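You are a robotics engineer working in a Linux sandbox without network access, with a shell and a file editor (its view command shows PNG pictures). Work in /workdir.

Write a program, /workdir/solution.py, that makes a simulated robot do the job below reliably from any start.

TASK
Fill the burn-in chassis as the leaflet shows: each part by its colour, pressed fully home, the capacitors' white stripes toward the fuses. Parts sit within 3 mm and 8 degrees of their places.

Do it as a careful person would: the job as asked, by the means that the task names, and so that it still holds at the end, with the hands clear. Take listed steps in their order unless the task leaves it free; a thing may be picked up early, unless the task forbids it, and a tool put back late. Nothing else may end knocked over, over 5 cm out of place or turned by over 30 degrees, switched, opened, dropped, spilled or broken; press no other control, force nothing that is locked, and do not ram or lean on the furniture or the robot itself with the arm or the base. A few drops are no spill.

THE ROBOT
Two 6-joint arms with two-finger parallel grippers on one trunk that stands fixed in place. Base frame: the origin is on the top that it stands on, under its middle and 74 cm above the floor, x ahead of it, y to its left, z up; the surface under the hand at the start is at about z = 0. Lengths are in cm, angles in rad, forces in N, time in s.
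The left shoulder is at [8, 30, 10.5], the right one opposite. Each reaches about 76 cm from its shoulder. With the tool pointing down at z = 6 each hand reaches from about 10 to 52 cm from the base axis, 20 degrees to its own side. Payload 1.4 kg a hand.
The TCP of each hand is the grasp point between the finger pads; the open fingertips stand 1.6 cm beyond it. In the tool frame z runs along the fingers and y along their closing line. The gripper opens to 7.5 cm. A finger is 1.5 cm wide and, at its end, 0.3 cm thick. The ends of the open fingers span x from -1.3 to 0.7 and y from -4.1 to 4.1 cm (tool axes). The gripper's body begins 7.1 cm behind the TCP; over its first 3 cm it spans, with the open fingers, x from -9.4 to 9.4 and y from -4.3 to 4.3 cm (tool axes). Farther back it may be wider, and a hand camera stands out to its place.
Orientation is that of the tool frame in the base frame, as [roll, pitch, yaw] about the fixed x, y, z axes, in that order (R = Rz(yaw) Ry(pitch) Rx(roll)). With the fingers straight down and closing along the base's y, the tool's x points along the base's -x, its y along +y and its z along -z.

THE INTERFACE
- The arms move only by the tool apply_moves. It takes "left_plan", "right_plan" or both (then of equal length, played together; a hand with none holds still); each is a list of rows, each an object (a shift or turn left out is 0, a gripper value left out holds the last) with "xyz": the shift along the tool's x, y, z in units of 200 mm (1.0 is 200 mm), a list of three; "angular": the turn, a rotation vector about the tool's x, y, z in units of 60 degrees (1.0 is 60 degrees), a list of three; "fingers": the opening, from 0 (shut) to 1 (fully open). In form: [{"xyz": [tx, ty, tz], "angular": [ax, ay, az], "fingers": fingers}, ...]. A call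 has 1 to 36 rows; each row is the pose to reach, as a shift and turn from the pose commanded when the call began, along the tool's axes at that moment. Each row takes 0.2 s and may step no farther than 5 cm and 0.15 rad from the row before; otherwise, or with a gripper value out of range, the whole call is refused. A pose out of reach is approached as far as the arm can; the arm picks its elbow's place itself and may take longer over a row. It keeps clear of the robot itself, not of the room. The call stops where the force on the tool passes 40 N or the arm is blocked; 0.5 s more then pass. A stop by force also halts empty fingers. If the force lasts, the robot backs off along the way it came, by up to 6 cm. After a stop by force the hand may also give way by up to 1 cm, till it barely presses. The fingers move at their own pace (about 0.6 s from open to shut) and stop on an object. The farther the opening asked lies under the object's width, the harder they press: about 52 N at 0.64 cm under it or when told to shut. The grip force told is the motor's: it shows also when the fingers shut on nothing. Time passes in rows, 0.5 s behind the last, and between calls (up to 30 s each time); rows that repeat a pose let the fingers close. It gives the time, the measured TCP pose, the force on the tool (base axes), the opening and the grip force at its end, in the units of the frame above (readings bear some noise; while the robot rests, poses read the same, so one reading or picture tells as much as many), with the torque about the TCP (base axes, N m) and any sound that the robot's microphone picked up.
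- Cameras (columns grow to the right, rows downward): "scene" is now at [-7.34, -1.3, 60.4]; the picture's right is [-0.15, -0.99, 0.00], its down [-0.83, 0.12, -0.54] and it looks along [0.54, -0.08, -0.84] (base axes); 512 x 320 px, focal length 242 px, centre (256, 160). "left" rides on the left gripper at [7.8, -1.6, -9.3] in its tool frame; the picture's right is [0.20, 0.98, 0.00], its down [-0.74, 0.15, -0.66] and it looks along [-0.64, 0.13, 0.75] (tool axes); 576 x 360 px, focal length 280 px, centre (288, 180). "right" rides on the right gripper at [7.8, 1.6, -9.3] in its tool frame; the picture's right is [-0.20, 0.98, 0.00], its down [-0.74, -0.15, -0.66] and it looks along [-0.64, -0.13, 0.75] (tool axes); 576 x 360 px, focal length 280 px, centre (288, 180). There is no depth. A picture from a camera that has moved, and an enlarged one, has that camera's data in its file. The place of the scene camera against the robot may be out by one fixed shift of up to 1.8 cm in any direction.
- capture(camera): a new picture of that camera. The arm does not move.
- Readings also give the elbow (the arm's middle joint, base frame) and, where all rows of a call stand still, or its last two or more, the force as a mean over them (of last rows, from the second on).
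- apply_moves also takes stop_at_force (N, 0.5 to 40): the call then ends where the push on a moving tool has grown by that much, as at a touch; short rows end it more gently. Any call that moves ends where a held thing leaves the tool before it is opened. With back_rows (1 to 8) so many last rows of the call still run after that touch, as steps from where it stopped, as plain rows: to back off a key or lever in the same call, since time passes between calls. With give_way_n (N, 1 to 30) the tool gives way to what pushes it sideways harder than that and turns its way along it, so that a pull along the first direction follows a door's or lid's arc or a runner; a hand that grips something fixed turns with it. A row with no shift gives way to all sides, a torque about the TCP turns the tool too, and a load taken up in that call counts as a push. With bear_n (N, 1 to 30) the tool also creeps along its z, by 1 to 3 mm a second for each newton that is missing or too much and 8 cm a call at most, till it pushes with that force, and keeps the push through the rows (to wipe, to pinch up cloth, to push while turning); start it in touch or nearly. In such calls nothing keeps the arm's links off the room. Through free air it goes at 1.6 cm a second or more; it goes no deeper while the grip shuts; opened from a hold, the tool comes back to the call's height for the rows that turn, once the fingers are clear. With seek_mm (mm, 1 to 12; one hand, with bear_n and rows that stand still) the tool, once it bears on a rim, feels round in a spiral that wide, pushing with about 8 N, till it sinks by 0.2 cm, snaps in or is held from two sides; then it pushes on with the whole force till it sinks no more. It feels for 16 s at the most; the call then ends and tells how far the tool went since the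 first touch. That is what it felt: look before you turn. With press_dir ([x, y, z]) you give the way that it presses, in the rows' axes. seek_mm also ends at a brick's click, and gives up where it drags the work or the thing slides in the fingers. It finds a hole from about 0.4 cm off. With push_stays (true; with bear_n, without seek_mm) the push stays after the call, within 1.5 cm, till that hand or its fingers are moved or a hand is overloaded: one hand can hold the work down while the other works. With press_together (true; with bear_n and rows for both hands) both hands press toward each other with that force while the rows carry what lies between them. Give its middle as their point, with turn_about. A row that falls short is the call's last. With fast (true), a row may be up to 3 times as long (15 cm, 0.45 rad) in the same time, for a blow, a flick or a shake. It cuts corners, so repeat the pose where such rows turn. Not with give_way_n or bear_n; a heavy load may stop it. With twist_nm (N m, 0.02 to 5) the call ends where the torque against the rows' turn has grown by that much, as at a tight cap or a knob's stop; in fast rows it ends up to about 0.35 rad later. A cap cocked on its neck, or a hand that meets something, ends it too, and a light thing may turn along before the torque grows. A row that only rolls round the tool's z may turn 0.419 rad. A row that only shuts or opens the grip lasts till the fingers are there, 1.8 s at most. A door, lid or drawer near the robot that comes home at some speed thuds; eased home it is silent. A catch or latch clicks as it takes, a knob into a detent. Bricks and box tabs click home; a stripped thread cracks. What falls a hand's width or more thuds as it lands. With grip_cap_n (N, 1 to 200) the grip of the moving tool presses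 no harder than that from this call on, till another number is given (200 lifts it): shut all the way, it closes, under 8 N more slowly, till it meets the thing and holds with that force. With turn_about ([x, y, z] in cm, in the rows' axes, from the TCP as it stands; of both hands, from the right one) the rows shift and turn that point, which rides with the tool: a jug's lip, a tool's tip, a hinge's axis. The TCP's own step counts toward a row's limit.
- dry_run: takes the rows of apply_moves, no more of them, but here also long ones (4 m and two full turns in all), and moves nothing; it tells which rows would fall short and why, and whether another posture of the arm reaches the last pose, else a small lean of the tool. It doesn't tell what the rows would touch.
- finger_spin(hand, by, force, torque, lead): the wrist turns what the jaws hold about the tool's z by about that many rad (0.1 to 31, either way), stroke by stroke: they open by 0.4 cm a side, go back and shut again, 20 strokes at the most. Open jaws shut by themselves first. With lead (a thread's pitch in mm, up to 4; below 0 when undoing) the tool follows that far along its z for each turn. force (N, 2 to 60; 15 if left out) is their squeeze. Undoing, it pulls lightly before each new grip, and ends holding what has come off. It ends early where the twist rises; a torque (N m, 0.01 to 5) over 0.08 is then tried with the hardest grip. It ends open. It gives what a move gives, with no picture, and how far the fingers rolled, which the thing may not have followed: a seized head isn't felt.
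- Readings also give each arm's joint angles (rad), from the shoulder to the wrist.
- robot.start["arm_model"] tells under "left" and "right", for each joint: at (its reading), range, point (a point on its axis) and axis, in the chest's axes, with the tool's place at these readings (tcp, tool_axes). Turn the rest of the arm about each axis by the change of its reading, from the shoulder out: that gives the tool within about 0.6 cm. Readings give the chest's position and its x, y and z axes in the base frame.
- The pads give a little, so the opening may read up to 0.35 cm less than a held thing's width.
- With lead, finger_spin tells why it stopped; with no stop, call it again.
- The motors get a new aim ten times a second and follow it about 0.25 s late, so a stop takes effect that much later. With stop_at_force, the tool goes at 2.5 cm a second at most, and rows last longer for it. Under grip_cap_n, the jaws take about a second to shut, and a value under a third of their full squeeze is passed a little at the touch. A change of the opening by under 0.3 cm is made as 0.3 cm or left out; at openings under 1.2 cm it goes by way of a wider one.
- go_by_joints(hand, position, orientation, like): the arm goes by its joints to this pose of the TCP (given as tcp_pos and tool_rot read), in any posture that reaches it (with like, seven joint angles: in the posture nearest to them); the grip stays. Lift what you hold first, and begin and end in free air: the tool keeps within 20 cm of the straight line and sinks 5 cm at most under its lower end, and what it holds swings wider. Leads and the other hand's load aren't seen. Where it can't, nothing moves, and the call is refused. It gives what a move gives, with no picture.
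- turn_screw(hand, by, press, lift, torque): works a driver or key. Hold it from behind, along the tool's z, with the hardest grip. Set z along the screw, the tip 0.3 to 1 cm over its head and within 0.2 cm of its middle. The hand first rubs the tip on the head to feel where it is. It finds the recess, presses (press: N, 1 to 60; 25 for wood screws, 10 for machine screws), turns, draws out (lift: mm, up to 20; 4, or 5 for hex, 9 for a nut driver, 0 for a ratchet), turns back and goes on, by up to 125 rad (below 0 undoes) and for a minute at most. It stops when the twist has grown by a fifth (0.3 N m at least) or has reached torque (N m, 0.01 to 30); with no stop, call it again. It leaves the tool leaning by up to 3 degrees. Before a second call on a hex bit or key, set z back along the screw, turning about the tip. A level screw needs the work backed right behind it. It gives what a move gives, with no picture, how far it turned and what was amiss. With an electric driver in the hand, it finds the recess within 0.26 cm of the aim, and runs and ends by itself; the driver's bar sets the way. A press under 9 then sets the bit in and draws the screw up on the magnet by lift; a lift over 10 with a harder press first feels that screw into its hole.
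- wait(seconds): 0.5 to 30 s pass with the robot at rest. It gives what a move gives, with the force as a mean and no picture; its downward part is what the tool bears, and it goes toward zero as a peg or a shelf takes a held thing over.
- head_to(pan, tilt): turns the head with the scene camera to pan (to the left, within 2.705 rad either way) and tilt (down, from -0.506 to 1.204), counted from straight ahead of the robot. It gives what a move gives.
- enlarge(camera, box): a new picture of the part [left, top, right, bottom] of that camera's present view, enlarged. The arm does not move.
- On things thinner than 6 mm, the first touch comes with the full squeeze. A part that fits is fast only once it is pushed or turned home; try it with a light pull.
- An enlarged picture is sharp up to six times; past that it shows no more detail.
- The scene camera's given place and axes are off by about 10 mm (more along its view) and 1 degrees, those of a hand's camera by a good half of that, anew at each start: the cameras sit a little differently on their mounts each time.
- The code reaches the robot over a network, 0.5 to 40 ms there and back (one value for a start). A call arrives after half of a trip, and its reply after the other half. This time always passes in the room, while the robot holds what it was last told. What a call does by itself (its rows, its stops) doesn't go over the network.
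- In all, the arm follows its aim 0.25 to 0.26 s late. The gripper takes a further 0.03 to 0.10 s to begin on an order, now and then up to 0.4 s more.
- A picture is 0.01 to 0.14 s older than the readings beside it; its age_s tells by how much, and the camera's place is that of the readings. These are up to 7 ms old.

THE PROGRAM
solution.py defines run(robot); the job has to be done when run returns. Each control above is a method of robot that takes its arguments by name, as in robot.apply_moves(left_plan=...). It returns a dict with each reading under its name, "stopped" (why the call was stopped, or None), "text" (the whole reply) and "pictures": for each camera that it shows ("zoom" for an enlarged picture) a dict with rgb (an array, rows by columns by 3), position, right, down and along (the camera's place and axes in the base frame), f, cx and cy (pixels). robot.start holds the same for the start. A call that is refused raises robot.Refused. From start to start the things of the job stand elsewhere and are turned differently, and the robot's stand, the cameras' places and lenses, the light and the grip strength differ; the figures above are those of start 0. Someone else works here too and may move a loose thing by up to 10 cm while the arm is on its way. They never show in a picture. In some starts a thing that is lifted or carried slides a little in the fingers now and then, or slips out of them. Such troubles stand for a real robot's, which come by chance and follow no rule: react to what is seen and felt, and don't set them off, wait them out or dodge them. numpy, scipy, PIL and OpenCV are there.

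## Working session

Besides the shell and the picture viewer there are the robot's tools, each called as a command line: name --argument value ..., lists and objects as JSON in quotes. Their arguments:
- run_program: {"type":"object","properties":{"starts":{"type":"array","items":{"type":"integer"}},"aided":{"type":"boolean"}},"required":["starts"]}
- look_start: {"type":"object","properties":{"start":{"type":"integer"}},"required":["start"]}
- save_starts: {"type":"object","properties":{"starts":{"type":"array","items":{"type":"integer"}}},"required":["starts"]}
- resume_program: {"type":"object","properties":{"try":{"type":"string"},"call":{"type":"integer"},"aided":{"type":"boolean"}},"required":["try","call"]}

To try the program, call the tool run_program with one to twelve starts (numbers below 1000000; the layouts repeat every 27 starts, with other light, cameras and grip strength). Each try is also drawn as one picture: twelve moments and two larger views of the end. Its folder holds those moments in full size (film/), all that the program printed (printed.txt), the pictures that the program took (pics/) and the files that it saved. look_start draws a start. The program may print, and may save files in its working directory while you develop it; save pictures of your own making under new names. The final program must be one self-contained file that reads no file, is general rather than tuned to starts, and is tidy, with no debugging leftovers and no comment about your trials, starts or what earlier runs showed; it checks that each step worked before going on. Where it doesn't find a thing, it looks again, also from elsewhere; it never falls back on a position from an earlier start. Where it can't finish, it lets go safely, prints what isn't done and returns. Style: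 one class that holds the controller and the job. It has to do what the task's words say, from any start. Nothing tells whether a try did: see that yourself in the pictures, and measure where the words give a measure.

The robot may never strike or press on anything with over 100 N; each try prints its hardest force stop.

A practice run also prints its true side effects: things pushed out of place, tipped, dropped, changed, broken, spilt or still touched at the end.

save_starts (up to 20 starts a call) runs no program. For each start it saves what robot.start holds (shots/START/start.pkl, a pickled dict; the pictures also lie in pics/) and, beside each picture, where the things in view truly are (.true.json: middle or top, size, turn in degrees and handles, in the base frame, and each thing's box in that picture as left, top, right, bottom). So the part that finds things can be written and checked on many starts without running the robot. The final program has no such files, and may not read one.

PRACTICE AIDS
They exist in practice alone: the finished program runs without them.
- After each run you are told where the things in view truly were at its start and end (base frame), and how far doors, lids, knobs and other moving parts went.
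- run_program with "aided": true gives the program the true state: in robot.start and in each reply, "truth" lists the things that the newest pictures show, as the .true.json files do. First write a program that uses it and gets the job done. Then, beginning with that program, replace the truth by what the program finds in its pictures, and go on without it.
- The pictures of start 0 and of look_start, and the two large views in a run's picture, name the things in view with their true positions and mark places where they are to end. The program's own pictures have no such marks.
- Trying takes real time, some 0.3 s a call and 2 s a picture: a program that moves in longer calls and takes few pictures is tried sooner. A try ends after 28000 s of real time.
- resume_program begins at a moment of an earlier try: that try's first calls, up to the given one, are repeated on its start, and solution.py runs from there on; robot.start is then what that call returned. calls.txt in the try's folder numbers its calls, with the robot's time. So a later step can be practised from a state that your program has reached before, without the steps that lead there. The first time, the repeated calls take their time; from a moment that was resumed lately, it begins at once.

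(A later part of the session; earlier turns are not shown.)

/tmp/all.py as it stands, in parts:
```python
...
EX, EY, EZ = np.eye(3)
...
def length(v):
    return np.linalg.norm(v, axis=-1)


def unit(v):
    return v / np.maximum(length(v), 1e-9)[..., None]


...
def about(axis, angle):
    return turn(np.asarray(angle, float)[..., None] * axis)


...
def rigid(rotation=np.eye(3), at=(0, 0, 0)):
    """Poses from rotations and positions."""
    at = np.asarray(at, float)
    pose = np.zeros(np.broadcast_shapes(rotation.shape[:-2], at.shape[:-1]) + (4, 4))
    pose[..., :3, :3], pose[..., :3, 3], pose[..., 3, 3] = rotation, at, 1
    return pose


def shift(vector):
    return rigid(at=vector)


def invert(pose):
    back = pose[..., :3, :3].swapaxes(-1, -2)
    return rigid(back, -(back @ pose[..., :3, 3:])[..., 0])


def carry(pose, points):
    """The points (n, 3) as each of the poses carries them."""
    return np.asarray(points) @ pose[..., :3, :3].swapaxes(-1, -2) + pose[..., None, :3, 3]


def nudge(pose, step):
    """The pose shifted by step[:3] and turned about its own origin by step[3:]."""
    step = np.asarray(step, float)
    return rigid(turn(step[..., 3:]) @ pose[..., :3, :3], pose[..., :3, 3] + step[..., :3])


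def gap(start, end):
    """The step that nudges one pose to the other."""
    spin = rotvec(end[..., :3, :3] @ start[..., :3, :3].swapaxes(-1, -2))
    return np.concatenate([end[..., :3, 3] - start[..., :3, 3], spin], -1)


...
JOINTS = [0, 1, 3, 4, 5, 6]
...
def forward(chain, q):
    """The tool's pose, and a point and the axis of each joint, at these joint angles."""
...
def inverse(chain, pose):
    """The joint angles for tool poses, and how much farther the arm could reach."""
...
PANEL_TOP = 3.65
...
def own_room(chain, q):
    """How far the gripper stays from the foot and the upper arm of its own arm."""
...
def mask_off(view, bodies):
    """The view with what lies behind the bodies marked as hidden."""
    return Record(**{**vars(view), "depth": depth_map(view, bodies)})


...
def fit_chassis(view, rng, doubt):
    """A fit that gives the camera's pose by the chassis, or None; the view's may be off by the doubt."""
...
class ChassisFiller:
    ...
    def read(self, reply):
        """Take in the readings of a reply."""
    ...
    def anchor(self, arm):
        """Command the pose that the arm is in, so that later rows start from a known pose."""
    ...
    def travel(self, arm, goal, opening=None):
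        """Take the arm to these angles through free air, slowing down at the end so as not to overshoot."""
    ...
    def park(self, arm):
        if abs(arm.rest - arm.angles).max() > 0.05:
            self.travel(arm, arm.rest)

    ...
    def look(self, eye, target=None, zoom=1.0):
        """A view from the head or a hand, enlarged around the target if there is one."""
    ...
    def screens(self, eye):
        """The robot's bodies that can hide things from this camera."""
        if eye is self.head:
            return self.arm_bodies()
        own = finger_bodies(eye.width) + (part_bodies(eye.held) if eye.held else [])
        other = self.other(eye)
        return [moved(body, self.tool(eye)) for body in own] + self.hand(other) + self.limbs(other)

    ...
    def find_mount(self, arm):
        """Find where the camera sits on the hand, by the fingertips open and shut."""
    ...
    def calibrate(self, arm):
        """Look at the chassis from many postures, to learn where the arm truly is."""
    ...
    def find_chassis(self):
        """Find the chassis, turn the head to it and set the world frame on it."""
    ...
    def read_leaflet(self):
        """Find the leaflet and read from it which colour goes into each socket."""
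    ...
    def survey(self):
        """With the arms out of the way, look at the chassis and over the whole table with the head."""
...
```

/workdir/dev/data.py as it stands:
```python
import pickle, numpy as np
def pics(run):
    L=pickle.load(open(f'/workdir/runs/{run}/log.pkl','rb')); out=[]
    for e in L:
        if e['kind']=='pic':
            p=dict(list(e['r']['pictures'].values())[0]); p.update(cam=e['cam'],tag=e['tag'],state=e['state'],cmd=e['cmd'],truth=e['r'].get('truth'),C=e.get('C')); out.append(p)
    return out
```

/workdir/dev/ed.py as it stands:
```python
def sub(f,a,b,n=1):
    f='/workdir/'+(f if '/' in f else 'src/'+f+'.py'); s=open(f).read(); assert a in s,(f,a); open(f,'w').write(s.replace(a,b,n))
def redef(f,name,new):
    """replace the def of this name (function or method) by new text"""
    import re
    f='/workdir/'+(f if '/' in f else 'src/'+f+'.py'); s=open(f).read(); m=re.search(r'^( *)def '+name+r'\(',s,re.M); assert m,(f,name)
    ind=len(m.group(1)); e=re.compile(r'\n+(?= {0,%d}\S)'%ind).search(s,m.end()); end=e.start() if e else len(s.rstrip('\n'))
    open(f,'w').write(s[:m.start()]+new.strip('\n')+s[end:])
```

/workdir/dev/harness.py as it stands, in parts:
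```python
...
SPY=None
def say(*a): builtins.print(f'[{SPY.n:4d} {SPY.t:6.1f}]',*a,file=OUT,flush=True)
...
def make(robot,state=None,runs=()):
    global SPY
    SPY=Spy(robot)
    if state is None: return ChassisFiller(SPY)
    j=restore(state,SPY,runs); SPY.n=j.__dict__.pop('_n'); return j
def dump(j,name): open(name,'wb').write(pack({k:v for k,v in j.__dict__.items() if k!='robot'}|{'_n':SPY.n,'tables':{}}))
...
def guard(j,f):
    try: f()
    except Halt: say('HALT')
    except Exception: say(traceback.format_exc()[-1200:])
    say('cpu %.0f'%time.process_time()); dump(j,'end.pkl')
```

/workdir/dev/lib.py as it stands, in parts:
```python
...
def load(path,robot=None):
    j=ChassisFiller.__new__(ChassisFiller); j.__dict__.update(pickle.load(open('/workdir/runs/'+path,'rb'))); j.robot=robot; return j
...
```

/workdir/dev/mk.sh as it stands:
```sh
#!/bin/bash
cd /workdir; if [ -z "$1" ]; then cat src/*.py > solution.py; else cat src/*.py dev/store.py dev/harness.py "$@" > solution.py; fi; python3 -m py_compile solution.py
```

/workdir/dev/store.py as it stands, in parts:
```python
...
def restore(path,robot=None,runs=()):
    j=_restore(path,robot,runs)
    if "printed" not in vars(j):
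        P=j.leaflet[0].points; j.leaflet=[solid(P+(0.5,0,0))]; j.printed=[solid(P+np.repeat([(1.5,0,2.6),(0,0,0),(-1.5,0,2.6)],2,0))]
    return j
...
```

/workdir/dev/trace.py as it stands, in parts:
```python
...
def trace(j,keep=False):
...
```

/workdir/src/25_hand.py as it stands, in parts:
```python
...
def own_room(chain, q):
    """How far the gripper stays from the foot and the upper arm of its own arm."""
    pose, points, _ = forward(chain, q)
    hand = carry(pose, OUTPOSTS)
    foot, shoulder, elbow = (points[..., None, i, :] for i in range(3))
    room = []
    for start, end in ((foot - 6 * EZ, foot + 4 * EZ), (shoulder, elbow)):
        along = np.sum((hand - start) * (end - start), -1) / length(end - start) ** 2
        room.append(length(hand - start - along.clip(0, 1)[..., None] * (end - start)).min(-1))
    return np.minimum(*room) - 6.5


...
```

```bash
cd /workdir && cat > /tmp/q.py <<'E'
exec(open('/workdir/dev/lib.py').read())
D=pickle.load(open('/tmp/sight.pkl','rb'))
import copy
def model(chain,stand,x,A):
    off,base,tip,ln,s1,c1,cross=x[:6],x[6:12],x[12:18],x[18:30].reshape(4,3),x[30:36],x[36:42],x[42:78].reshape(6,6)
    c=copy.copy(chain); d=np.r_[np.zeros((2,3)),np.cumsum(ln,0)]; c.points=chain.points+d; c.tool=shift(d[-1])@chain.tool
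    return stand@nudge(np.eye(4),base)@forward(c,A+off+s1*np.sin(A)+c1*(np.cos(A)-1)+A@cross)[0]@nudge(np.eye(4),tip)
def fit(chain,stand,S,sizes):
    A,P=map(np.array,zip(*S)); k=np.flatnonzero(sizes)
    def X(e): x=np.zeros(78); x[k]=e*sizes[k]; return x
    def f(e):
        m=gap(P,model(chain,stand,X(e),A))/(0.06,0.06,0.06,0.004,0.004,0.004)
        return np.r_[e,(m/(1+(m/3)**2)**.25).ravel()]
    r=least_squares(f,np.zeros(len(k))); return X(r.x),r.cost
b=np.r_[[.1]*6,1.5,1.5,.4,.015,.015,.025,[.15]*3,[.01]*3]
for run in ('045_start126','045_start128','045_start110'):
    stand,E,arms=D[run]; chain,mount,S,T=arms[1]
    for name,sz in (('wide',np.r_[b,[0]*60]),('len',np.r_[b,[1]*12,[0]*48]),('sin',np.r_[b,[0]*12,[.05]*12,[0]*36]),('cross',np.r_[b,[0]*24,[.05]*36])):
        x,c=fit(chain,stand,S+T,sz); print(run,name,'%.0f'%c,x[:6]*57,{'wide':'','len':x[18:30],'sin':x[30:42]*57,'cross':(x[42:].reshape(6,6)*57).round(1)[:,1:4].T}[name])
E
python3 /tmp/q.py
```

```text
045_start126 wide 206 [-1.14  0.9  -0.52  7.31 -1.57  0.82] 
045_start126 len 181 [-1.27  1.2   0.33  6.08 -1.48  0.77] [-0.02  0.   -0.18 -0.18  0.    0.38 -0.13  0.    0.29 -0.13  0.08  0.31]
045_start126 sin 158 [-1.25  0.89  0.42  6.43 -1.52  0.87] [ 0.13 -0.5  -1.32 -1.67 -0.29  0.23  0.32  1.7  -1.95  2.43  0.2   0.12]
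045_start126 cross 138 [ 0.21  2.54 -4.41  9.17 -0.23  2.22] [[ 0.7 -1.1 -1.5  0.5  0.3  0.2]
 [ 0.6 -0.3  1.3 -0.7 -0.4 -0.3]
 [-0.3  1.  -1.  -0.8  0.5  0.2]]
045_start128 wide 71 [-0.38 -0.4  -1.87  7.96  1.51 -1.56] 
045_start128 len 48 [-0.4   0.35 -0.39  5.63  1.71 -1.46] [-0.41 -0.06 -1.02 -0.22 -0.06  0.4  -0.17 -0.06  1.48 -0.17  0.09  0.38]
045_start128 sin 38 [-0.06 -0.34 -1.29  7.16  1.92 -1.71] [-0.68 -1.45 -1.43  0.16 -0.71  0.42 -0.63  2.4  -1.93 -0.71  1.3  -0.13]
045_start128 cross 19 [ 2.74  1.49 -2.46  6.99  1.73  0.15] [[ 0.1  1.7  2.3  1.2  0.6  0.3]
 [-2.1 -1.9 -0.7 -1.3  1.2 -0.1]
 [ 1.   0.8 -0.9  0.6  0.4  0.5]]
045_start110 wide 88 [-0.13 -0.11 -0.93 -3.51 -1.84  4.38] 
045_start110 len 80 [-0.15 -0.22 -1.38 -2.96 -1.79  4.42] [ 0.09 -0.04  0.01 -0.16 -0.05 -0.13 -0.02 -0.04  0.   -0.02  0.06  0.24]
045_start110 sin 76 [-0.4  -0.58 -0.23 -3.62 -1.81  4.37] [ 0.34  0.26 -0.36 -0.   -0.35 -0.03  0.04  0.14  0.32 -1.95  0.11  0.01]
045_start110 cross 67 [-0.32 -0.3   0.3  -4.12 -1.71  4.44] [[ 0.1  0.6  0.5  0.3  0.1 -0.1]
 [-0.4 -1.1 -1.8 -0.6  0.   0.1]
 [ 0.3  0.4  1.   0.2  0.   0. ]]
```

```bash
cd /workdir && cat > /tmp/q.py <<'E'
exec(open('/workdir/dev/lib.py').read())
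D=pickle.load(open('/tmp/sight.pkl','rb'))
for run,org in (('045_start126',(37.5,-11,0)),('045_start128',(37.5,-6,0)),('045_start110',(37.5,-6,0))):
    stand,E,arms=D[run]; chain,mount,S,T=arms[1]
    A,P=map(np.array,zip(*(S+T[::3]))); R=forward(chain,A)[0]; P=shift(org)@P
    print(run,invert(stand)[:3,3])
    for a,r,p in sorted(zip(A,R,P),key=lambda t:t[0][2]):
        g=gap(r,p); Z=about(EZ,-a[0]); print(a,'d',Z@g[:3],'rot',(Z@g[3:]*57).round(1))
E
python3 /tmp/q.py
```

```text
045_start126 [ 36.96 -11.19  -0.  ]
[ 0.51  0.24 -0.31 -0.08  0.04 -0.03] d [-1.21 -1.62 -0.22] rot [ 1.5  6.9 -1.8]
[ 0.84  0.23 -0.27 -0.06  0.03 -0.77] d [-1.31 -2.19 -0.25] rot [ 1.1  6.8 -0.8]
[ 0.53  0.24 -0.26 -0.08  0.02  1.28] d [-0.97 -1.58 -0.35] rot [ 1.4  7.1 -1.5]
[ 0.25  0.08 -0.01 -0.17  0.03 -0.03] d [-0.29 -0.83 -0.06] rot [ 1.7  6.8 -1. ]
[ 0.97  0.12 -0.   -0.25  0.01 -0.63] d [-1.67 -2.64 -0.27] rot [ 1.   6.9 -1.1]
[ 0.27  0.03  0.03 -0.14  0.04  1.3 ] d [-0.15 -1.08 -0.25] rot [ 1.6  6.9 -1.5]
[ 0.5  -0.01  0.12 -0.24  0.03  0.22] d [-0.46 -1.42 -0.03] rot [ 1.4  6.6 -1.2]
[ 0.26 -0.11  0.26 -0.2   0.03  0.23] d [-0.08 -0.82  0.18] rot [ 1.7  6.6 -1.4]
[ 1.09  0.03  0.3  -0.02  1.   -1.82] d [-0.83 -2.67 -0.44] rot [ 0.8  6.4 -1.2]
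[ 0.63 -0.19  0.36 -0.14 -0.04 -0.96] d [-0.66 -1.79  0.16] rot [ 1.3  6.7 -1.2]
[ 0.79 -0.23  0.47 -0.56 -0.21 -0.78] d [-1.28 -2.18 -0.71] rot [ 1.3  7.  -0.6]
[-0.11 -0.23  0.52 -0.45 -0.96  1.92] d [ 1.41 -0.44 -0.33] rot [ 1.9  7.8 -0.9]
[ 0.42 -0.63  0.52 -0.27  0.23 -1.97] d [-0.21 -1.23 -1.68] rot [ 2.   6.5 -0.5]
[ 0.67 -0.32  0.58 -0.37  0.04 -0.93] d [-0.95 -1.84 -0.26] rot [ 1.4  6.6 -1.4]
[ 0.37 -0.48  0.58 -0.26 -0.28  0.42] d [-0.12 -1.24  0.04] rot [ 1.6  6.8 -0.9]
[ 0.5  -0.51  0.74 -0.66 -0.52 -0.99] d [-0.5  -1.7  -0.98] rot [ 1.3  7.1 -0.6]
[ 1.02 -1.09  1.08 -0.57  0.79 -1.63] d [-0.82 -1.67 -1.81] rot [1.  6.4 0.1]
[ 0.49 -0.92  1.18 -1.03 -0.06  1.72] d [ 0.01 -1.58 -2.23] rot [ 1.9  6.5 -0.3]
[-0.33 -0.92  1.34 -0.87 -1.13  1.37] d [ 1.41  0.21 -0.49] rot [ 1.9  8.1 -0.5]
045_start128 [36.62 -5.59 -0.  ]
[ 0.59  0.38 -0.53 -0.02 -0.03  1.43] d [-1.31 -1.29 -0.82] rot [-1.6  6.1  1. ]
[ 0.12  0.18 -0.07 -0.04 -0.91  1.93] d [ 0.5  -0.11 -0.94] rot [-1.9  4.6  0.6]
[ 1.    0.11  0.05 -0.05  0.67 -1.81] d [ 0.17 -1.87 -0.06] rot [-1.7  7.5  1.6]
[ 0.5  -0.58  0.57 -0.29 -0.27  1.08] d [ 0.11 -1.43 -1.05] rot [-1.8  5.7  0.7]
[-0.14 -0.59  0.81 -0.45 -1.07  1.13] d [ 1.14  0.73 -1.17] rot [-1.8  4.3  0.4]
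[ 1.03 -1.18  1.18 -0.69  0.75 -1.52] d [-0.01 -1.65 -1.19] rot [-1.7  7.5 -0. ]
[ 0.02 -1.55  1.4  -0.92 -0.94  1.86] d [ 1.65  0.12 -2.13] rot [-1.7  4.3 -1.1]
[ 0.76 -1.28  1.55 -1.35  0.02  1.59] d [ 0.51 -2.06 -3.08] rot [-1.6  6.4 -0.6]
045_start110 [36.97 -5.58 -0.  ]
[ 0.66  0.34 -0.52 -0.08  0.08  0.06] d [0.59 1.17 0.29] rot [ 2.5 -4.4 -4.4]
[ 0.75  0.25 -0.34 -0.07 -0.22 -0.87] d [-0.01  1.13  0.35] rot [ 2.2 -3.4 -4.7]
[ 0.88  0.2  -0.16 -0.18 -0.16 -0.73] d [0.24 1.35 0.39] rot [ 2.2 -3.7 -4.7]
[ 0.36  0.12 -0.14  0.08  0.04  1.89] d [0.31 0.13 0.43] rot [ 1.3 -4.2 -5.5]
[ 0.91  0.14 -0.13 -0.27 -0.   -0.17] d [0.36 1.63 0.37] rot [ 2.5 -4.2 -4.7]
[ 0.35  0.04 -0.03  0.04  0.02  0.28] d [0.1  0.72 0.05] rot [ 1.1 -4.5 -5.2]
[ 0.8   0.06  0.04 -0.04  0.03 -0.79] d [ 0.08  1.52 -0.02] rot [ 1.4 -4.4 -5.3]
[ 0.34 -0.06  0.12 -0.31  0.12  0.25] d [-0.01  0.71  0.56] rot [ 2.4 -4.9 -4.6]
[ 0.76  0.06  0.13 -0.05  0.41 -1.68] d [-0.33  1.08 -0.23] rot [ 1.3 -6.3 -5.1]
[ 0.04  0.11  0.22 -0.06 -1.01  1.52] d [-0.17 -0.75  0.33] rot [ 0.7 -0.9 -3.3]
[ 0.76 -0.62  0.62 -0.46 -0.15  1.37] d [0.28 1.05 1.37] rot [ 3.1 -3.5 -3.8]
[ 0.29 -0.57  0.73 -0.34 -0.21 -1.2 ] d [-0.24  0.67  0.65] rot [ 2.2 -4.  -4.9]
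[ 1.2  -0.54  1.06 -0.65  1.16 -1.49] d [-0.29  1.43 -0.4 ] rot [ 1.9 -7.8 -2.1]
[ 0.09 -0.75  1.13 -1.05 -0.97  1.88] d [-0.96 -0.48  1.47] rot [ 2.6 -0.4 -1.5]
[ 0.79 -1.31  1.53 -1.16  0.08  1.51] d [-0.53  1.26  2.13] rot [ 4.7 -4.5 -1.7]
```

```bash
cd /workdir && cat > /tmp/q2.py <<'E'
exec(open('/tmp/q.py').read().split("for run,org")[0])
def model(chain,stand,x,A): return stand@nudge(np.eye(4),x[6:12])@forward(chain,A+x[:6])[0]@nudge(np.eye(4),x[12:18])
def fit(chain,stand,S,sizes):
    A,P=map(np.array,zip(*S))
    def f(e):
        m=gap(P,model(chain,stand,e*sizes,A))/(0.06,0.06,0.06,0.004,0.004,0.004)
        return np.r_[e,(m/(1+(m/3)**2)**.25).ravel()]
    r=least_squares(f,np.zeros(18)); return r.x*sizes,r.cost
for run,org in (('045_start126',(37.5,-11,0)),('045_start128',(37.5,-6,0)),('045_start110',(37.5,-6,0)),('045_start130',(37.5,-16,0)),('045_start116',(37.5,-16,0)),('045_start120',(37.5,-16,0))):
    stand,E,arms=D[run]; chain,mount,S,T=arms[1]; stand=shift(-np.array(org))
    x,c=fit(chain,stand,S+T,np.r_[[.1]*6,3,3,3,.03,.03,.03,[.3]*3,[.02]*3])
    at0=gap(forward(chain,np.zeros(6))[0],invert(stand)@model(chain,stand,x,np.zeros((1,6)))[0])
    print(run,'%.0f'%c,x[:6]*57,x[6:9],x[9:12]*57,x[12:15],'at start',at0*[1,1,1,57,57,57])
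    if run[-3:]=='126':
        A,P=map(np.array,zip(*(S+T))); m=gap(P,model(chain,stand,x,A))
        for a,r,p in zip(A,m,P): print('   ',a,p[:3,3],about(EZ,-a[0])@r[:3],(about(EZ,-a[0])@r[3:]*57).round(1))
E
python3 /tmp/q2.py
```

```text
045_start126 202 [-0.76  0.91 -0.66  7.45 -1.58  0.8 ] [ 2.75 -0.43 -0.82] [ 0.34 -0.8   0.38] [-0.04 -0.05 -0.25] at start [ 0.02 -0.24  0.28  1.78  6.89 -1.32]
    [ 0.37 -0.48  0.58 -0.26 -0.28  0.42] [-9.94 -4.76 13.7 ] [-0.12 -0.03 -0.02] [-0.1  0.3 -0.2]
    [ 1.02 -1.09  1.08 -0.57  0.79 -1.63] [ -7.54 -11.41  19.17] [ 0.28 -0.56  0.07] [ 0.1 -0.  -0.2]
    [ 1.09  0.03  0.3  -0.02  1.   -1.82] [ 1.    3.02 15.63] [ 0.08  0.18 -0.02] [-0.  -0.1 -0.2]
    [ 0.42 -0.63  0.52 -0.27  0.23 -1.97] [  0.31 -14.11  19.56] [-0.06 -0.04  0.05] [-0.2  0.1 -0.2]
    [-0.33 -0.92  1.34 -0.87 -1.13  1.37] [-8.31 -8.69 15.64] [ 0.26 -0.07  0.09] [ 0.2 -0.2  0.5]
    [ 0.49 -0.92  1.18 -1.03 -0.06  1.72] [-5.52 -0.6  11.45] [ 0.04  0.04 -0.02] [-0.3  0.5  0.3]
    [-0.11 -0.23  0.52 -0.45 -0.96  1.92] [ 6.91 -7.25 18.29] [-0.   -0.07 -0.04] [ 0.1 -0.1  0.3]
    [ 0.53  0.24 -0.26 -0.08  0.02  1.28] [4.76 5.33 9.73] [ 0.3  -0.1   0.12] [ 0.1 -0.3  0.3]
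    [ 0.53  0.26 -0.19 -0.18  0.03  1.24] [5.83 5.32 7.68] [0.23 0.15 0.07] [ 0.1 -0.1  0.1]
    [ 0.53  0.27 -0.33 -0.04  0.01  1.25] [ 4.91  5.61 10.41] [ 0.35 -0.16  0.21] [-0.1 -0.2  0.3]
    [ 0.51  0.24 -0.31 -0.08  0.04 -0.03] [ 5.51 -0.52 10.9 ] [0.51 0.05 0.08] [ 0.  -0.1  0.6]
    [ 0.52  0.24 -0.23 -0.15  0.03 -0.05] [5.61 0.2  9.06] [ 0.29 -0.21  0.06] [-0.  -0.  -0.3]
    [ 0.51  0.29 -0.38 -0.03  0.03 -0.04] [ 5.16  0.01 10.87] [ 0.62 -0.32  0.1 ] [-0.  -0.1  0.4]
    [ 0.27  0.03  0.03 -0.14  0.04  1.3 ] [ 6.04 -5.61 11.17] [-0.11  0.06  0.01] [ 0.  -0.   0.3]
    [ 0.27 -0.    0.15 -0.24  0.03  1.3 ] [ 5.3  -5.38  9.27] [-0.07 -0.02 -0.03] [-0.   0.1 -0.2]
    [ 0.28  0.03  0.05 -0.15  0.03  1.26] [ 5.41 -5.19 10.83] [-0.13 -0.02 -0.04] [-0.1  0.1  0.2]
    [ 0.84  0.23 -0.27 -0.06  0.03 -0.77] [-0.23  8.12 10.61] [-0.07  0.01  0.01] [ 0.1  0.  -0.4]
    [ 0.84  0.24 -0.18 -0.14  0.04 -0.76] [-0.21  8.13  8.32] [-0.05 -0.03 -0.  ] [ 0.1 -0.  -0.1]
    [ 0.84  0.26 -0.29 -0.04  0.04 -0.75] [-0.26  8.02 10.  ] [-0.03 -0.06  0.07] [ 0.  -0.  -0.1]
    [ 0.5  -0.01  0.12 -0.24  0.03  0.22] [ 0.62 -2.06 10.16] [-0.16 -0.1  -0.03] [0.1 0.2 0. ]
    [ 0.21  0.05  0.01 -0.17  0.03  0.18] [  5.1  -11.5   10.85] [ 0.11  0.17 -0.02] [-0.   0.   0.2]
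    [ 0.23  0.05  0.08 -0.25  0.04  0.2 ] [  5.35 -10.62   8.93] [-0.04 -0.11  0.06] [ 0.  -0.   0.2]
    [ 0.25  0.08 -0.01 -0.17  0.03 -0.03] [  5.51 -10.76   9.97] [ 0.05 -0.08  0.07] [-0.1  0.  -0.2]
    [ 0.25 -0.15  0.29 -0.25  0.04  0.22] [  0.32 -11.26  10.61] [-0.16  0.16 -0.03] [-0.4 -0.5  0.2]
    [ 0.26 -0.15  0.37 -0.32  0.04  0.23] [ -0.06 -10.72   8.78] [-0.11 -0.07 -0.05] [-0.2  0.2  0.3]
    [ 0.26 -0.11  0.26 -0.2   0.03  0.23] [ -0.35 -10.52  10.16] [-0.11 -0.1   0.02] [-0.1  0.2  0.1]
    [ 0.97  0.14 -0.14 -0.12 -0.02 -0.64] [-5.88 10.67 10.73] [ 0.02 -0.03 -0.  ] [-0.  -0.  -0.3]
    [ 0.97  0.16 -0.08 -0.19  0.01 -0.59] [-5.33 10.75  8.5 ] [0.01 0.22 0.07] [ 0.1 -0.1  0.2]
    [ 0.97  0.12 -0.   -0.25  0.01 -0.63] [-5.42 10.45  8.44] [-0.01  0.27 -0.05] [ 0.1 -0.  -0.1]
    [ 0.97  0.17 -0.13 -0.15  0.01 -0.62] [-5.35 10.91  9.36] [-0.03  0.01 -0.  ] [ 0.1 -0.1 -0. ]
    [ 0.79 -0.23  0.39 -0.47 -0.2  -0.77] [-5.46  5.08 10.03] [ 0.08  0.02 -0.05] [ 0.1 -0.1  0. ]
    [ 0.79 -0.23  0.47 -0.56 -0.21 -0.78] [-5.45  5.3   8.28] [ 0.05  0.06 -0.08] [ 0.1  0.1 -0.2]
    [ 0.77 -0.28  0.56 -0.66 -0.24 -0.78] [-5.43  5.26  7.82] [ 0.05 -0.   -0.08] [ 0.1  0.1 -0.2]
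    [ 0.87 -0.13  0.28 -0.35 -0.09 -0.92] [-5.53  5.76  9.66] [ 0.08  0.03 -0.06] [ 0.  -0.  -0.3]
    [ 0.5  -0.51  0.74 -0.66 -0.52 -0.99] [-5.4  -0.4  10.15] [-0.02  0.08 -0.03] [0.4 0.2 0. ]
    [ 0.51 -0.46  0.8  -0.74 -0.51 -1.  ] [-5.25 -0.06  7.38] [ 0.07 -0.09 -0.01] [ 0.1  0.2 -0.3]
    [ 0.76 -0.27  0.47 -0.37 -0.1  -1.03] [-5.64  0.35  9.6 ] [ 0.06  0.   -0.06] [-0.  -0.  -0.3]
    [ 0.63 -0.19  0.36 -0.14 -0.04 -0.96] [-4.87 -5.23 10.53] [-0.13  0.06 -0.06] [-0.   0.2 -0.2]
    [ 0.65 -0.32  0.55 -0.34  0.01 -0.94] [-5.28 -5.33  9.14] [ 0.01 -0.04 -0.07] [-0.   0.1  0.1]
    [ 0.67 -0.3   0.46 -0.26  0.02 -0.93] [-5.17 -5.03 11.01] [-0.03 -0.09 -0.01] [-0.2  0.1  0.1]
    [ 0.67 -0.32  0.58 -0.37  0.04 -0.93] [-5.32 -5.44  8.61] [ 0.04  0.03 -0.07] [-0.1  0.2  0.2]
    [ 0.66 -0.26  0.47 -0.24  0.03 -0.95] [-5.11 -5.51  9.9 ] [-0.08  0.01 -0.05] [-0.   0.1 -0.2]
045_start128 62 [-0.37 -0.5  -2.59  8.73  1.48 -1.43] [ 2.11  0.36 -1.84] [-0.59  0.41  0.34] [-0.2  -0.06 -0.17] at start [-0.11 -0.08  0.36 -1.69  6.27  1.42]
045_start110 86 [-0.42 -0.13 -0.97 -3.48 -1.84  4.26] [-1.71 -0.32 -0.37] [-0.38  0.1  -0.34] [-0.06  0.01 -0.23] at start [ 0.02  0.14  0.18  1.34 -4.47 -5.13]
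045_start130 86 [-0.07  0.63  0.03 -1.45 -0.48 -1.26] [-0.3  -0.02 -0.2 ] [-0.12 -0.93 -0.06] [-0.11  0.   -0.14] at start [ 0.2  -0.03  0.17  0.83 -2.05  1.18]
045_start116 82 [ 0.88  0.3  -0.5  -1.68  3.4  -1.55] [-0.77  0.53  0.15] [ 0.14 -0.06 -0.03] [-0.07  0.01 -0.13] at start [ 0.2  -0.08  0.16 -2.77 -2.2   2.48]
045_start120 84 [-0.04  0.38  0.23 -3.09 -1.22  1.27] [-0.93 -0.39  0.34] [ 0.01 -0.33 -0.18] [-0.08  0.03 -0.15] at start [ 0.21 -0.05  0.2   1.53 -3.01 -1.49]
```

```bash
cd /workdir && cat > dev/x5.py <<'E'
def run(robot):
    j=make(robot); trace(j); SPY.limit=400
    def work():
        for arm in j.arms: j.anchor(arm)
        for arm in j.arms: j.park(arm)
        j.find_chassis(); j.read_leaflet(); j.survey()
        arm=j.arms[1]; j.find_mount(arm); j.calibrate(arm); log=[]
        seen=[s[0] for s in arm.sightings]
        for k in range(26):
            target=np.array([j.rng.uniform(-4,8),j.rng.uniform(-8,10),PANEL_TOP])
            sights=j.sights(arm,target,16,30,3.5)
            if not len(sights): continue
            merit=np.min([length((sights-a)*(2,1.5,3,1,1,.3)) for a in seen],0)-.2*length(sights-arm.angles)-(k%2)*2*sights[:,2]
            try: j.travel(arm,sights[np.argmax(merit)])
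            except RuntimeError as e: say(e); continue
            seen.append(arm.angles); r=SPY.last
            fit=fit_chassis(mask_off(j.look(arm),j.screens(arm)),j.rng,1.5)
            log.append(dict(q=arm.q,angles=arm.angles,aim=arm.aim,joints=r['right_joint angles'],tcp=r['right_tcp_pos'],rot=r['right_tool_rot'],elbow=r['right_elbow'],cam=fit and fit.camera,matched=fit and fit.matched))
            pickle.dump(dict(log=log,chain=arm.chain,mount=arm.mount,start={k:v for k,v in robot.start.items() if k!='pictures'},stand=j.stand,org=j._org,S=arm.sightings),open('cal.pkl','wb'))
    guard(j,work)
E
python3 - <<'E'
exec(open('/workdir/dev/ed.py').read())
sub('25_hand','''    """How far the gripper stays from the foot and the upper arm of its own arm."""
    pose, points, _ = forward(chain, q)''','''    """How far the gripper stays from the foot and the upper arm of its own arm, and the wrist from over the foot."""
    pose, points, axes = forward(chain, q)''')
sub('25_hand','''    foot, shoulder, elbow = (points[..., None, i, :] for i in range(3))
    room = []
''','''    foot, shoulder, elbow = (points[..., None, i, :] for i in range(3))
    wrist = carry(pose @ invert(chain.tool), [chain.wrist])
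    room = [np.sum((wrist - foot)[..., 0, :] * np.cross(axes[..., 1, :], EZ), -1)]
''')
sub('25_hand','return np.minimum(*room) - 6.5','return np.min(room, 0) - 6.5')
E
cat > /tmp/q.py <<'E'
exec(open('/workdir/dev/lib.py').read())
j=restore('045_start134/end.pkl'); a=j.arms[1]
print(own_room(a.chain,np.array([s[0] for s in a.sightings]+[a.rest])), own_room(a.chain,a.rest))
E
python3 /tmp/q.py; dev/mk.sh dev/trace.py dev/x5.py
```

```text
[15.55 13.54  3.33  6.09] 6.08714326604748
```

run_program --starts '[126,128,110]'

```text
start 126: the program ran to its end; ended at 149 s after 104 calls; force stops 0; side effects: none; picture: runs/046_start126/film.png
truly, at the start (base frame, cm): blue plug-in capacitor middle [46.5, 8.0, 4.2], turned -90.0 degrees; brown plug-in capacitor middle [50.8, 12.5, 2.0], turned -47.0 degrees; brown plug-in capacitor middle [46.5, -30.0, 4.2], turned 0.0 degrees; blue plug-in capacitor middle [41.2, -44.5, 2.1], turned 89.0 degrees; orange plug-in relay middle [50.9, 3.6, 2.1], turned 94.0 degrees; orange plug-in relay middle [36.5, 21.7, 2.1], turned 25.0 degrees; orange plug-in relay middle [42.0, -32.7, 2.1], turned -112.0 degrees; red shorting link middle [45.3, -41.0, 1.4], turned 48.0 degrees; red shorting link middle [37.5, -38.4, 3.1], turned -18.0 degrees; yellow blade fuse middle [30.5, -30.0, 3.1], turned -90.0 degrees; blue blade fuse middle [23.6, 4.1, 1.3], turned -94.0 degrees; yellow blade fuse middle [26.9, 13.3, 1.3], turned -94.0 degrees; blue blade fuse middle [18.4, 14.4, 0.5], turned -4.0 degrees; burn-in chassis middle [37.5, -11.0, 2.5], turned -90.0 degrees; burn-in kit board middle [36.5, -11.0, 1.3], turned -90.0 degrees; burn-in leaflet middle [63.5, -18.0, 13.3], turned -90.0 degrees
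truly, at the end (base frame, cm): blue plug-in capacitor middle [46.5, 8.0, 4.2], turned -90.0 degrees; brown plug-in capacitor middle [50.8, 12.5, 2.0], turned -47.0 degrees; brown plug-in capacitor middle [46.5, -30.0, 4.2], turned 0.0 degrees; orange plug-in relay middle [50.9, 3.6, 2.1], turned 94.0 degrees; orange plug-in relay middle [36.5, 21.7, 2.1], turned 25.0 degrees; orange plug-in relay middle [42.0, -32.7, 2.1], turned -112.0 degrees; yellow blade fuse middle [30.5, -30.0, 3.1], turned -90.0 degrees; blue blade fuse middle [23.6, 4.1, 1.3], turned -94.0 degrees; yellow blade fuse middle [26.9, 13.3, 1.3], turned -94.0 degrees; blue blade fuse middle [18.4, 14.4, 0.5], turned -4.0 degrees; burn-in chassis middle [37.5, -11.0, 2.5], turned -90.0 degrees; burn-in kit board middle [36.5, -11.0, 1.3], turned -90.0 degrees; burn-in leaflet middle [63.5, -18.0, 13.3], turned -90.0 degrees

start 128: the program ran to its end; ended at 142 s after 104 calls; force stops 0; side effects: none; picture: runs/046_start128/film.png
truly, at the start (base frame, cm): blue plug-in capacitor middle [49.3, 3.6, 2.1], turned -43.0 degrees; brown plug-in capacitor middle [43.7, 16.3, 2.4], turned -154.0 degrees; brown plug-in capacitor middle [46.5, -25.0, 4.2], turned 0.0 degrees; blue plug-in capacitor middle [48.7, -36.9, 2.1], turned -130.0 degrees; orange plug-in relay middle [50.3, -3.2, 2.1], turned 13.0 degrees; orange plug-in relay middle [50.7, 16.5, 2.1], turned -179.0 degrees; orange plug-in relay middle [50.3, -15.4, 2.1], turned 106.0 degrees; red shorting link middle [42.2, -36.2, 1.4], turned 145.0 degrees; red shorting link middle [35.1, -35.9, 1.4], turned -98.0 degrees; yellow blade fuse middle [30.5, -25.0, 3.1], turned -90.0 degrees; blue blade fuse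 middle [30.5, 13.0, 3.1], turned -90.0 degrees; yellow blade fuse middle [30.5, 19.5, 3.1], turned -90.0 degrees; blue blade fuse middle [21.3, 8.3, 1.3], turned 112.0 degrees; burn-in chassis middle [37.5, -6.0, 2.5], turned -90.0 degrees; burn-in kit board middle [36.5, -6.0, 1.3], turned -90.0 degrees; burn-in leaflet middle [63.5, -13.0, 13.3], turned -90.0 degrees
truly, at the end (base frame, cm): blue plug-in capacitor middle [49.3, 3.6, 2.1], turned -43.0 degrees; brown plug-in capacitor middle [43.7, 16.3, 2.4], turned -154.0 degrees; orange plug-in relay middle [50.3, -3.2, 2.1], turned 13.0 degrees; orange plug-in relay middle [50.7, 16.5, 2.1], turned -179.0 degrees; orange plug-in relay middle [50.3, -15.4, 2.1], turned 106.0 degrees; yellow blade fuse middle [30.5, -25.0, 3.1], turned -90.0 degrees; blue blade fuse middle [30.5, 13.0, 3.1], turned -90.0 degrees; yellow blade fuse middle [30.5, 19.5, 3.1], turned -90.0 degrees; blue blade fuse middle [21.3, 8.3, 1.3], turned 112.0 degrees; burn-in chassis middle [37.5, -6.0, 2.5], turned -90.0 degrees; burn-in kit board middle [36.5, -6.0, 1.3], turned -90.0 degrees; burn-in leaflet middle [63.5, -13.0, 13.3], turned -90.0 degrees

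start 110: the program ran to its end; ended at 140 s after 104 calls; force stops 0; side effects: none; picture: runs/046_start110/film.png
truly, at the start (base frame, cm): blue plug-in capacitor middle [54.3, 11.7, 1.3], turned -76.0 degrees; brown plug-in capacitor middle [56.0, 21.4, 1.2], turned -14.0 degrees; brown plug-in capacitor middle [50.4, -25.9, 2.0], turned -35.0 degrees; blue plug-in capacitor middle [41.4, -29.7, 2.0], turned -168.0 degrees; orange plug-in relay middle [50.5, 2.7, 2.1], turned -36.0 degrees; orange plug-in relay middle [37.8, 28.0, 2.1], turned 14.0 degrees; orange plug-in relay middle [50.2, -20.4, 2.1], turned 143.0 degrees; red shorting link middle [47.2, -35.3, 1.4], turned 4.0 degrees; red shorting link middle [35.5, -36.6, 1.4], turned -95.0 degrees; yellow blade fuse middle [30.5, -25.0, 3.1], turned -90.0 degrees; blue blade fuse middle [30.5, 13.0, 3.1], turned -90.0 degrees; yellow blade fuse middle [30.4, 26.8, 1.3], turned -27.0 degrees; blue blade fuse middle [24.7, 17.5, 1.3], turned 13.0 degrees; burn-in chassis middle [37.5, -6.0, 2.5], turned -90.0 degrees; burn-in kit board middle [36.5, -6.0, 1.3], turned -90.0 degrees; burn-in leaflet middle [63.5, -13.0, 13.3], turned -90.0 degrees
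truly, at the end (base frame, cm): blue plug-in capacitor middle [54.3, 11.7, 1.3], turned -76.0 degrees; brown plug-in capacitor middle [56.0, 21.4, 1.2], turned -14.0 degrees; brown plug-in capacitor middle [50.4, -25.9, 2.0], turned -35.0 degrees; blue plug-in capacitor middle [41.4, -29.7, 2.0], turned -168.0 degrees; orange plug-in relay middle [50.5, 2.7, 2.1], turned -36.0 degrees; orange plug-in relay middle [37.8, 28.0, 2.1], turned 14.0 degrees; orange plug-in relay middle [50.2, -20.4, 2.1], turned 143.0 degrees; red shorting link middle [47.2, -35.3, 1.4], turned 4.0 degrees; red shorting link middle [35.5, -36.6, 1.4], turned -95.0 degrees; yellow blade fuse middle [30.5, -25.0, 3.1], turned -90.0 degrees; blue blade fuse middle [30.5, 13.0, 3.1], turned -90.0 degrees; yellow blade fuse middle [30.4, 26.8, 1.3], turned -27.0 degrees; blue blade fuse middle [24.7, 17.5, 1.3], turned 13.0 degrees; burn-in chassis middle [37.5, -6.0, 2.5], turned -90.0 degrees; burn-in kit board middle [36.5, -6.0, 1.3], turned -90.0 degrees; burn-in leaflet middle [63.5, -13.0, 13.3], turned -90.0 degrees
```

```bash
cd /workdir && cat > /tmp/q.py <<'E'
exec(open('/workdir/dev/lib.py').read())
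np.set_printoptions(precision=3)
for s in (126,128,110):
    d=pickle.load(open(f'/workdir/runs/046_start{s}/cal.pkl','rb')); c=d['chain']; m=d['start']['arm_model']['right']
    print(s,len(d['log']),np.array(m['at']),np.array(d['start']['right_joint angles']))
    at=np.array(m['at'])[JOINTS]; chest=rigid(np.array(d['start']['chest axes']).T,d['start']['chest position'])
    axes=unit(np.array(m['axis'])[JOINTS])@chest[:3,:3].T; signs=np.sign(np.sum(axes*[EZ,EY,EY,EY,-EX,-EZ],1))
    for r in sorted(d['log'],key=lambda r:r['q'][2])[::3]:
        qj=(np.array(r['joints'])[JOINTS]-at)*signs
        print(r['q'].round(2),r['q']-qj,forward(c,r['q'])[1][2]-r['elbow'],r['matched'])
E
python3 /tmp/q.py
```

```text
126 26 [0.009 0.422 0.    1.285 1.426 1.562 0.014] [0.009 0.422 0.    1.285 1.426 1.562 0.014]
[ 0.68  0.27 -0.33 -0.01  0.13 -1.7 ] [-0.001 -0.001  0.     0.    -0.01  -0.001] [-0.003  0.025  0.046] 309
[ 0.22  0.07 -0.04 -0.08 -0.33  1.83] [-0.001  0.    -0.    -0.001 -0.009  0.   ] [ 0.008 -0.013  0.034] 335
[ 0.49  0.01  0.05 -0.    0.23 -1.89] [ 0.    -0.     0.     0.002 -0.01  -0.001] [0.016 0.045 0.071] 238
[ 0.19 -0.01  0.14 -0.01 -0.36  1.7 ] [ 0.    -0.001  0.002 -0.002 -0.01  -0.001] [0.004 0.051 0.004] 349
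[ 0.37 -0.17  0.21 -0.05 -0.29  0.97] [-0.001 -0.     0.002 -0.002 -0.01   0.001] [-0.041  0.024 -0.027] 332
[ 0.39 -0.18  0.39 -0.31  0.1  -1.69] [-0.    -0.001  0.002 -0.002 -0.01   0.001] [0.056 0.046 0.04 ] 281
[ 0.99 -0.39  0.5  -0.08  0.54 -0.15] [-0.001 -0.001  0.001 -0.001 -0.01   0.   ] [-0.02  -0.068  0.013] 216
[ 1.26 -0.46  0.8  -0.78  0.8  -1.9 ] [ 0.     0.     0.001 -0.002 -0.01  -0.002] [ 0.001 -0.061  0.012] 368
[ 0.53 -0.98  1.18 -0.9   0.37 -1.77] [-0.001 -0.001  0.001 -0.    -0.009 -0.002] [-0.024  0.003  0.046] 192
128 26 [0.007 0.429 0.    1.284 1.427 1.558 0.013] [0.007 0.429 0.    1.283 1.428 1.559 0.014]
[ 0.93  0.2  -0.46  0.01  0.47 -1.87] [-0.     0.002 -0.006  0.004 -0.012  0.001] [ 0.058  0.027 -0.03 ] 253
[ 0.5   0.27 -0.29 -0.1  -0.57  1.6 ] [ 0.001  0.002 -0.004  0.003 -0.011  0.001] [ 0.079 -0.003 -0.052] 375
[ 0.64 -0.01 -0.14 -0.06 -0.27  1.77] [ 0.     0.002 -0.004  0.002 -0.012 -0.001] [ 0.058  0.018 -0.022] 326
[ 0.93  0.19 -0.07 -0.02  0.36 -1.55] [ 0.    -0.003  0.004 -0.003 -0.014 -0.002] [-0.043 -0.057  0.061] 431
[ 0.57 -0.23  0.16 -0.05 -0.23  0.9 ] [-0.001  0.001 -0.002 -0.    -0.014 -0.   ] [ 0.029  0.027 -0.001] 288
[ 0.74 -0.13  0.35 -0.69  0.09 -1.88] [ 0.001  0.001 -0.001  0.001 -0.012  0.001] [-0.004  0.018  0.027] 330
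[ 0.89 -0.57  0.65 -0.51  0.07  0.93] [-0.002  0.001  0.001 -0.001 -0.013 -0.001] [-0.008  0.036 -0.043] 160
[ 0.87 -0.93  1.01 -0.8   0.2   1.76] [-0.    -0.    -0.     0.001 -0.013  0.001] [ 0.018 -0.007 -0.016] 235
[ 0.63 -0.74  1.21 -1.55 -0.46  1.88] [ 0.001 -0.001 -0.    -0.    -0.011  0.   ] [ 0.013 -0.043 -0.021] 205
110 26 [ 0.007  0.459  0.     1.258  1.448  1.559 -0.007] [ 0.007  0.459  0.     1.258  1.449  1.559 -0.007]
[ 0.67  0.27 -0.44 -0.02 -0.2   1.53] [-0.    -0.     0.002 -0.001 -0.012 -0.001] [-0.036 -0.049  0.069] 305
[ 0.26  0.29 -0.13 -0.09 -0.58  1.55] [ 0.    -0.001  0.002 -0.002 -0.012  0.001] [ 0.027 -0.032  0.073] 373
[ 0.34  0.12 -0.01 -0.   -0.8   1.75] [-0.     0.002 -0.001  0.    -0.011 -0.   ] [-0.006 -0.018 -0.037] 337
[ 0.28 -0.17  0.08 -0.03 -0.45  1.83] [ 0.     0.    -0.     0.    -0.011  0.   ] [ 0.051 -0.017 -0.036] 203
[ 0.54 -0.07  0.24 -0.13  0.23 -1.76] [-0.    -0.001  0.002 -0.001 -0.012 -0.   ] [-0.048 -0.003 -0.   ] 281
[-0.04  0.07  0.34 -0.03 -0.94  1.44] [ 0.    -0.001  0.004 -0.002 -0.013 -0.   ] [0.011 0.023 0.031] 308
[ 0.68 -0.44  0.49 -0.42 -0.23  1.73] [-0.    -0.001  0.    -0.    -0.011  0.001] [-0.     0.041 -0.007] 236
[ 0.11 -0.48  0.94 -0.75 -0.96  0.52] [-0.001  0.001 -0.     0.003 -0.012 -0.002] [-0.005 -0.036 -0.017] 210
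[ 0.1  -0.61  1.15 -1.4  -0.85  1.89] [-0.001 -0.    -0.001  0.001 -0.013 -0.   ] [ 0.007 -0.01  -0.001] 296
```

```bash
cd /workdir && cat > dev/t50.py <<'E'
exec(open('/workdir/dev/lib.py').read())
D=pickle.load(open('/tmp/sight.pkl','rb'))
def model(chain,stand,x,A):
    q=inverse(chain,nudge(np.eye(4),x[18:24])@forward(chain,A)[0])[0]
    return stand@nudge(np.eye(4),x[6:12])@forward(chain,q+x[:6])[0]@nudge(np.eye(4),x[12:18])
def fit(chain,stand,S,sizes):
    A,P=map(np.array,zip(*S))
    def f(e):
        m=gap(P,model(chain,stand,e*sizes,A))/(0.06,0.06,0.06,0.004,0.004,0.004)
        return np.r_[e,(m/(1+(m/3)**2)**.25).ravel()]
    r=least_squares(f,np.zeros(len(sizes))); return r.x*sizes,r.cost
def data(s):
    d=pickle.load(open(f'/workdir/runs/046_start{s}/cal.pkl','rb'))
    return d['chain'],shift(-d['org']),d['S']+[(r['angles'],r['cam']@invert(d['mount'])) for r in d['log'] if r['cam'] is not None]
if __name__=='__main__':
  for s in (126,128,110):
    chain,stand,S=data(s); A,P=map(np.array,zip(*S))
    for name,sz in (('base',np.r_[[.1]*6,3,3,3,.02,.02,.02,[.3]*3,[.01]*3,[0]*6]),('pre',np.r_[[.1]*6,.1,.1,.1,.02,.02,.02,[.3]*3,[.01]*3,3,3,3,0,0,0]),('both',np.r_[[.1]*6,3,3,3,.02,.02,.02,[.3]*3,[.01]*3,3,3,3,0,0,0])):
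        x,c=fit(chain,stand,S,sz); e=length(gap(P,model(chain,stand,x,A))[:,:3])
        print(s,name,len(S),'%.0f med %.2f max %.2f'%(c,np.median(e),e.max()),x[:6]*57,x[6:9],x[9:12]*57,x[12:15],x[18:21])
E
python3 dev/t50.py
```

```text
126 base 33 166 med 0.11 max 1.46 [-0.58  0.72  0.1   6.66 -1.5   0.84] [ 2.82 -0.42 -0.41] [ 0.34 -0.7   0.18] [-0.12 -0.03 -0.09] [0. 0. 0.]
126 pre 33 164 med 0.13 max 1.42 [-3.92  0.86  0.17  6.66 -1.2   0.77] [ 0.06 -0.01  0.  ] [ 0.39 -0.85  3.52] [-0.11 -0.04 -0.08] [ 1.06 -0.8  -0.4 ]
126 both 33 158 med 0.12 max 1.43 [-0.55  0.75  0.13  6.69 -1.26  0.8 ] [2.33 0.41 0.6 ] [ 0.36 -0.74  0.16] [-0.11 -0.04 -0.11] [ 0.53 -0.83 -1.03]
128 base 33 171 med 0.09 max 1.07 [ 0.11 -0.23 -0.22  6.52  1.5  -1.28] [ 2.46  0.31 -0.84] [-0.42  0.08  0.2 ] [-0.12 -0.01 -0.11] [0. 0. 0.]
128 pre 33 177 med 0.10 max 1.07 [-2.76 -0.14 -0.17  6.46  1.61 -1.31] [ 0.05 -0.01 -0.  ] [-0.35  0.    3.07] [-0.12 -0.01 -0.09] [ 0.94 -0.02 -0.78]
128 both 33 171 med 0.09 max 1.07 [ 0.1  -0.28 -0.23  6.52  1.55 -1.29] [ 2.5   0.67 -1.24] [-0.45  0.12  0.2 ] [-0.12 -0.01 -0.12] [-0.04 -0.36  0.37]
110 base 33 78 med 0.08 max 0.29 [-0.56 -0.06 -0.6  -3.9  -1.9   4.45] [-1.81 -0.38 -0.2 ] [-0.32  0.05 -0.17] [-0.08  0.01 -0.19] [0. 0. 0.]
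110 pre 33 76 med 0.09 max 0.28 [-0.29  0.1  -0.5  -4.   -1.8   4.43] [-0.   -0.01 -0.  ] [-0.21 -0.12 -0.44] [-0.09 -0.01 -0.15] [-1.62 -0.35 -0.09]
110 both 33 76 med 0.09 max 0.28 [-0.65  0.04 -0.55 -3.96 -1.79  4.43] [-0.57 -0.42 -0.59] [-0.25 -0.05 -0.08] [-0.08 -0.01 -0.17] [-1.26  0.02  0.45]
```

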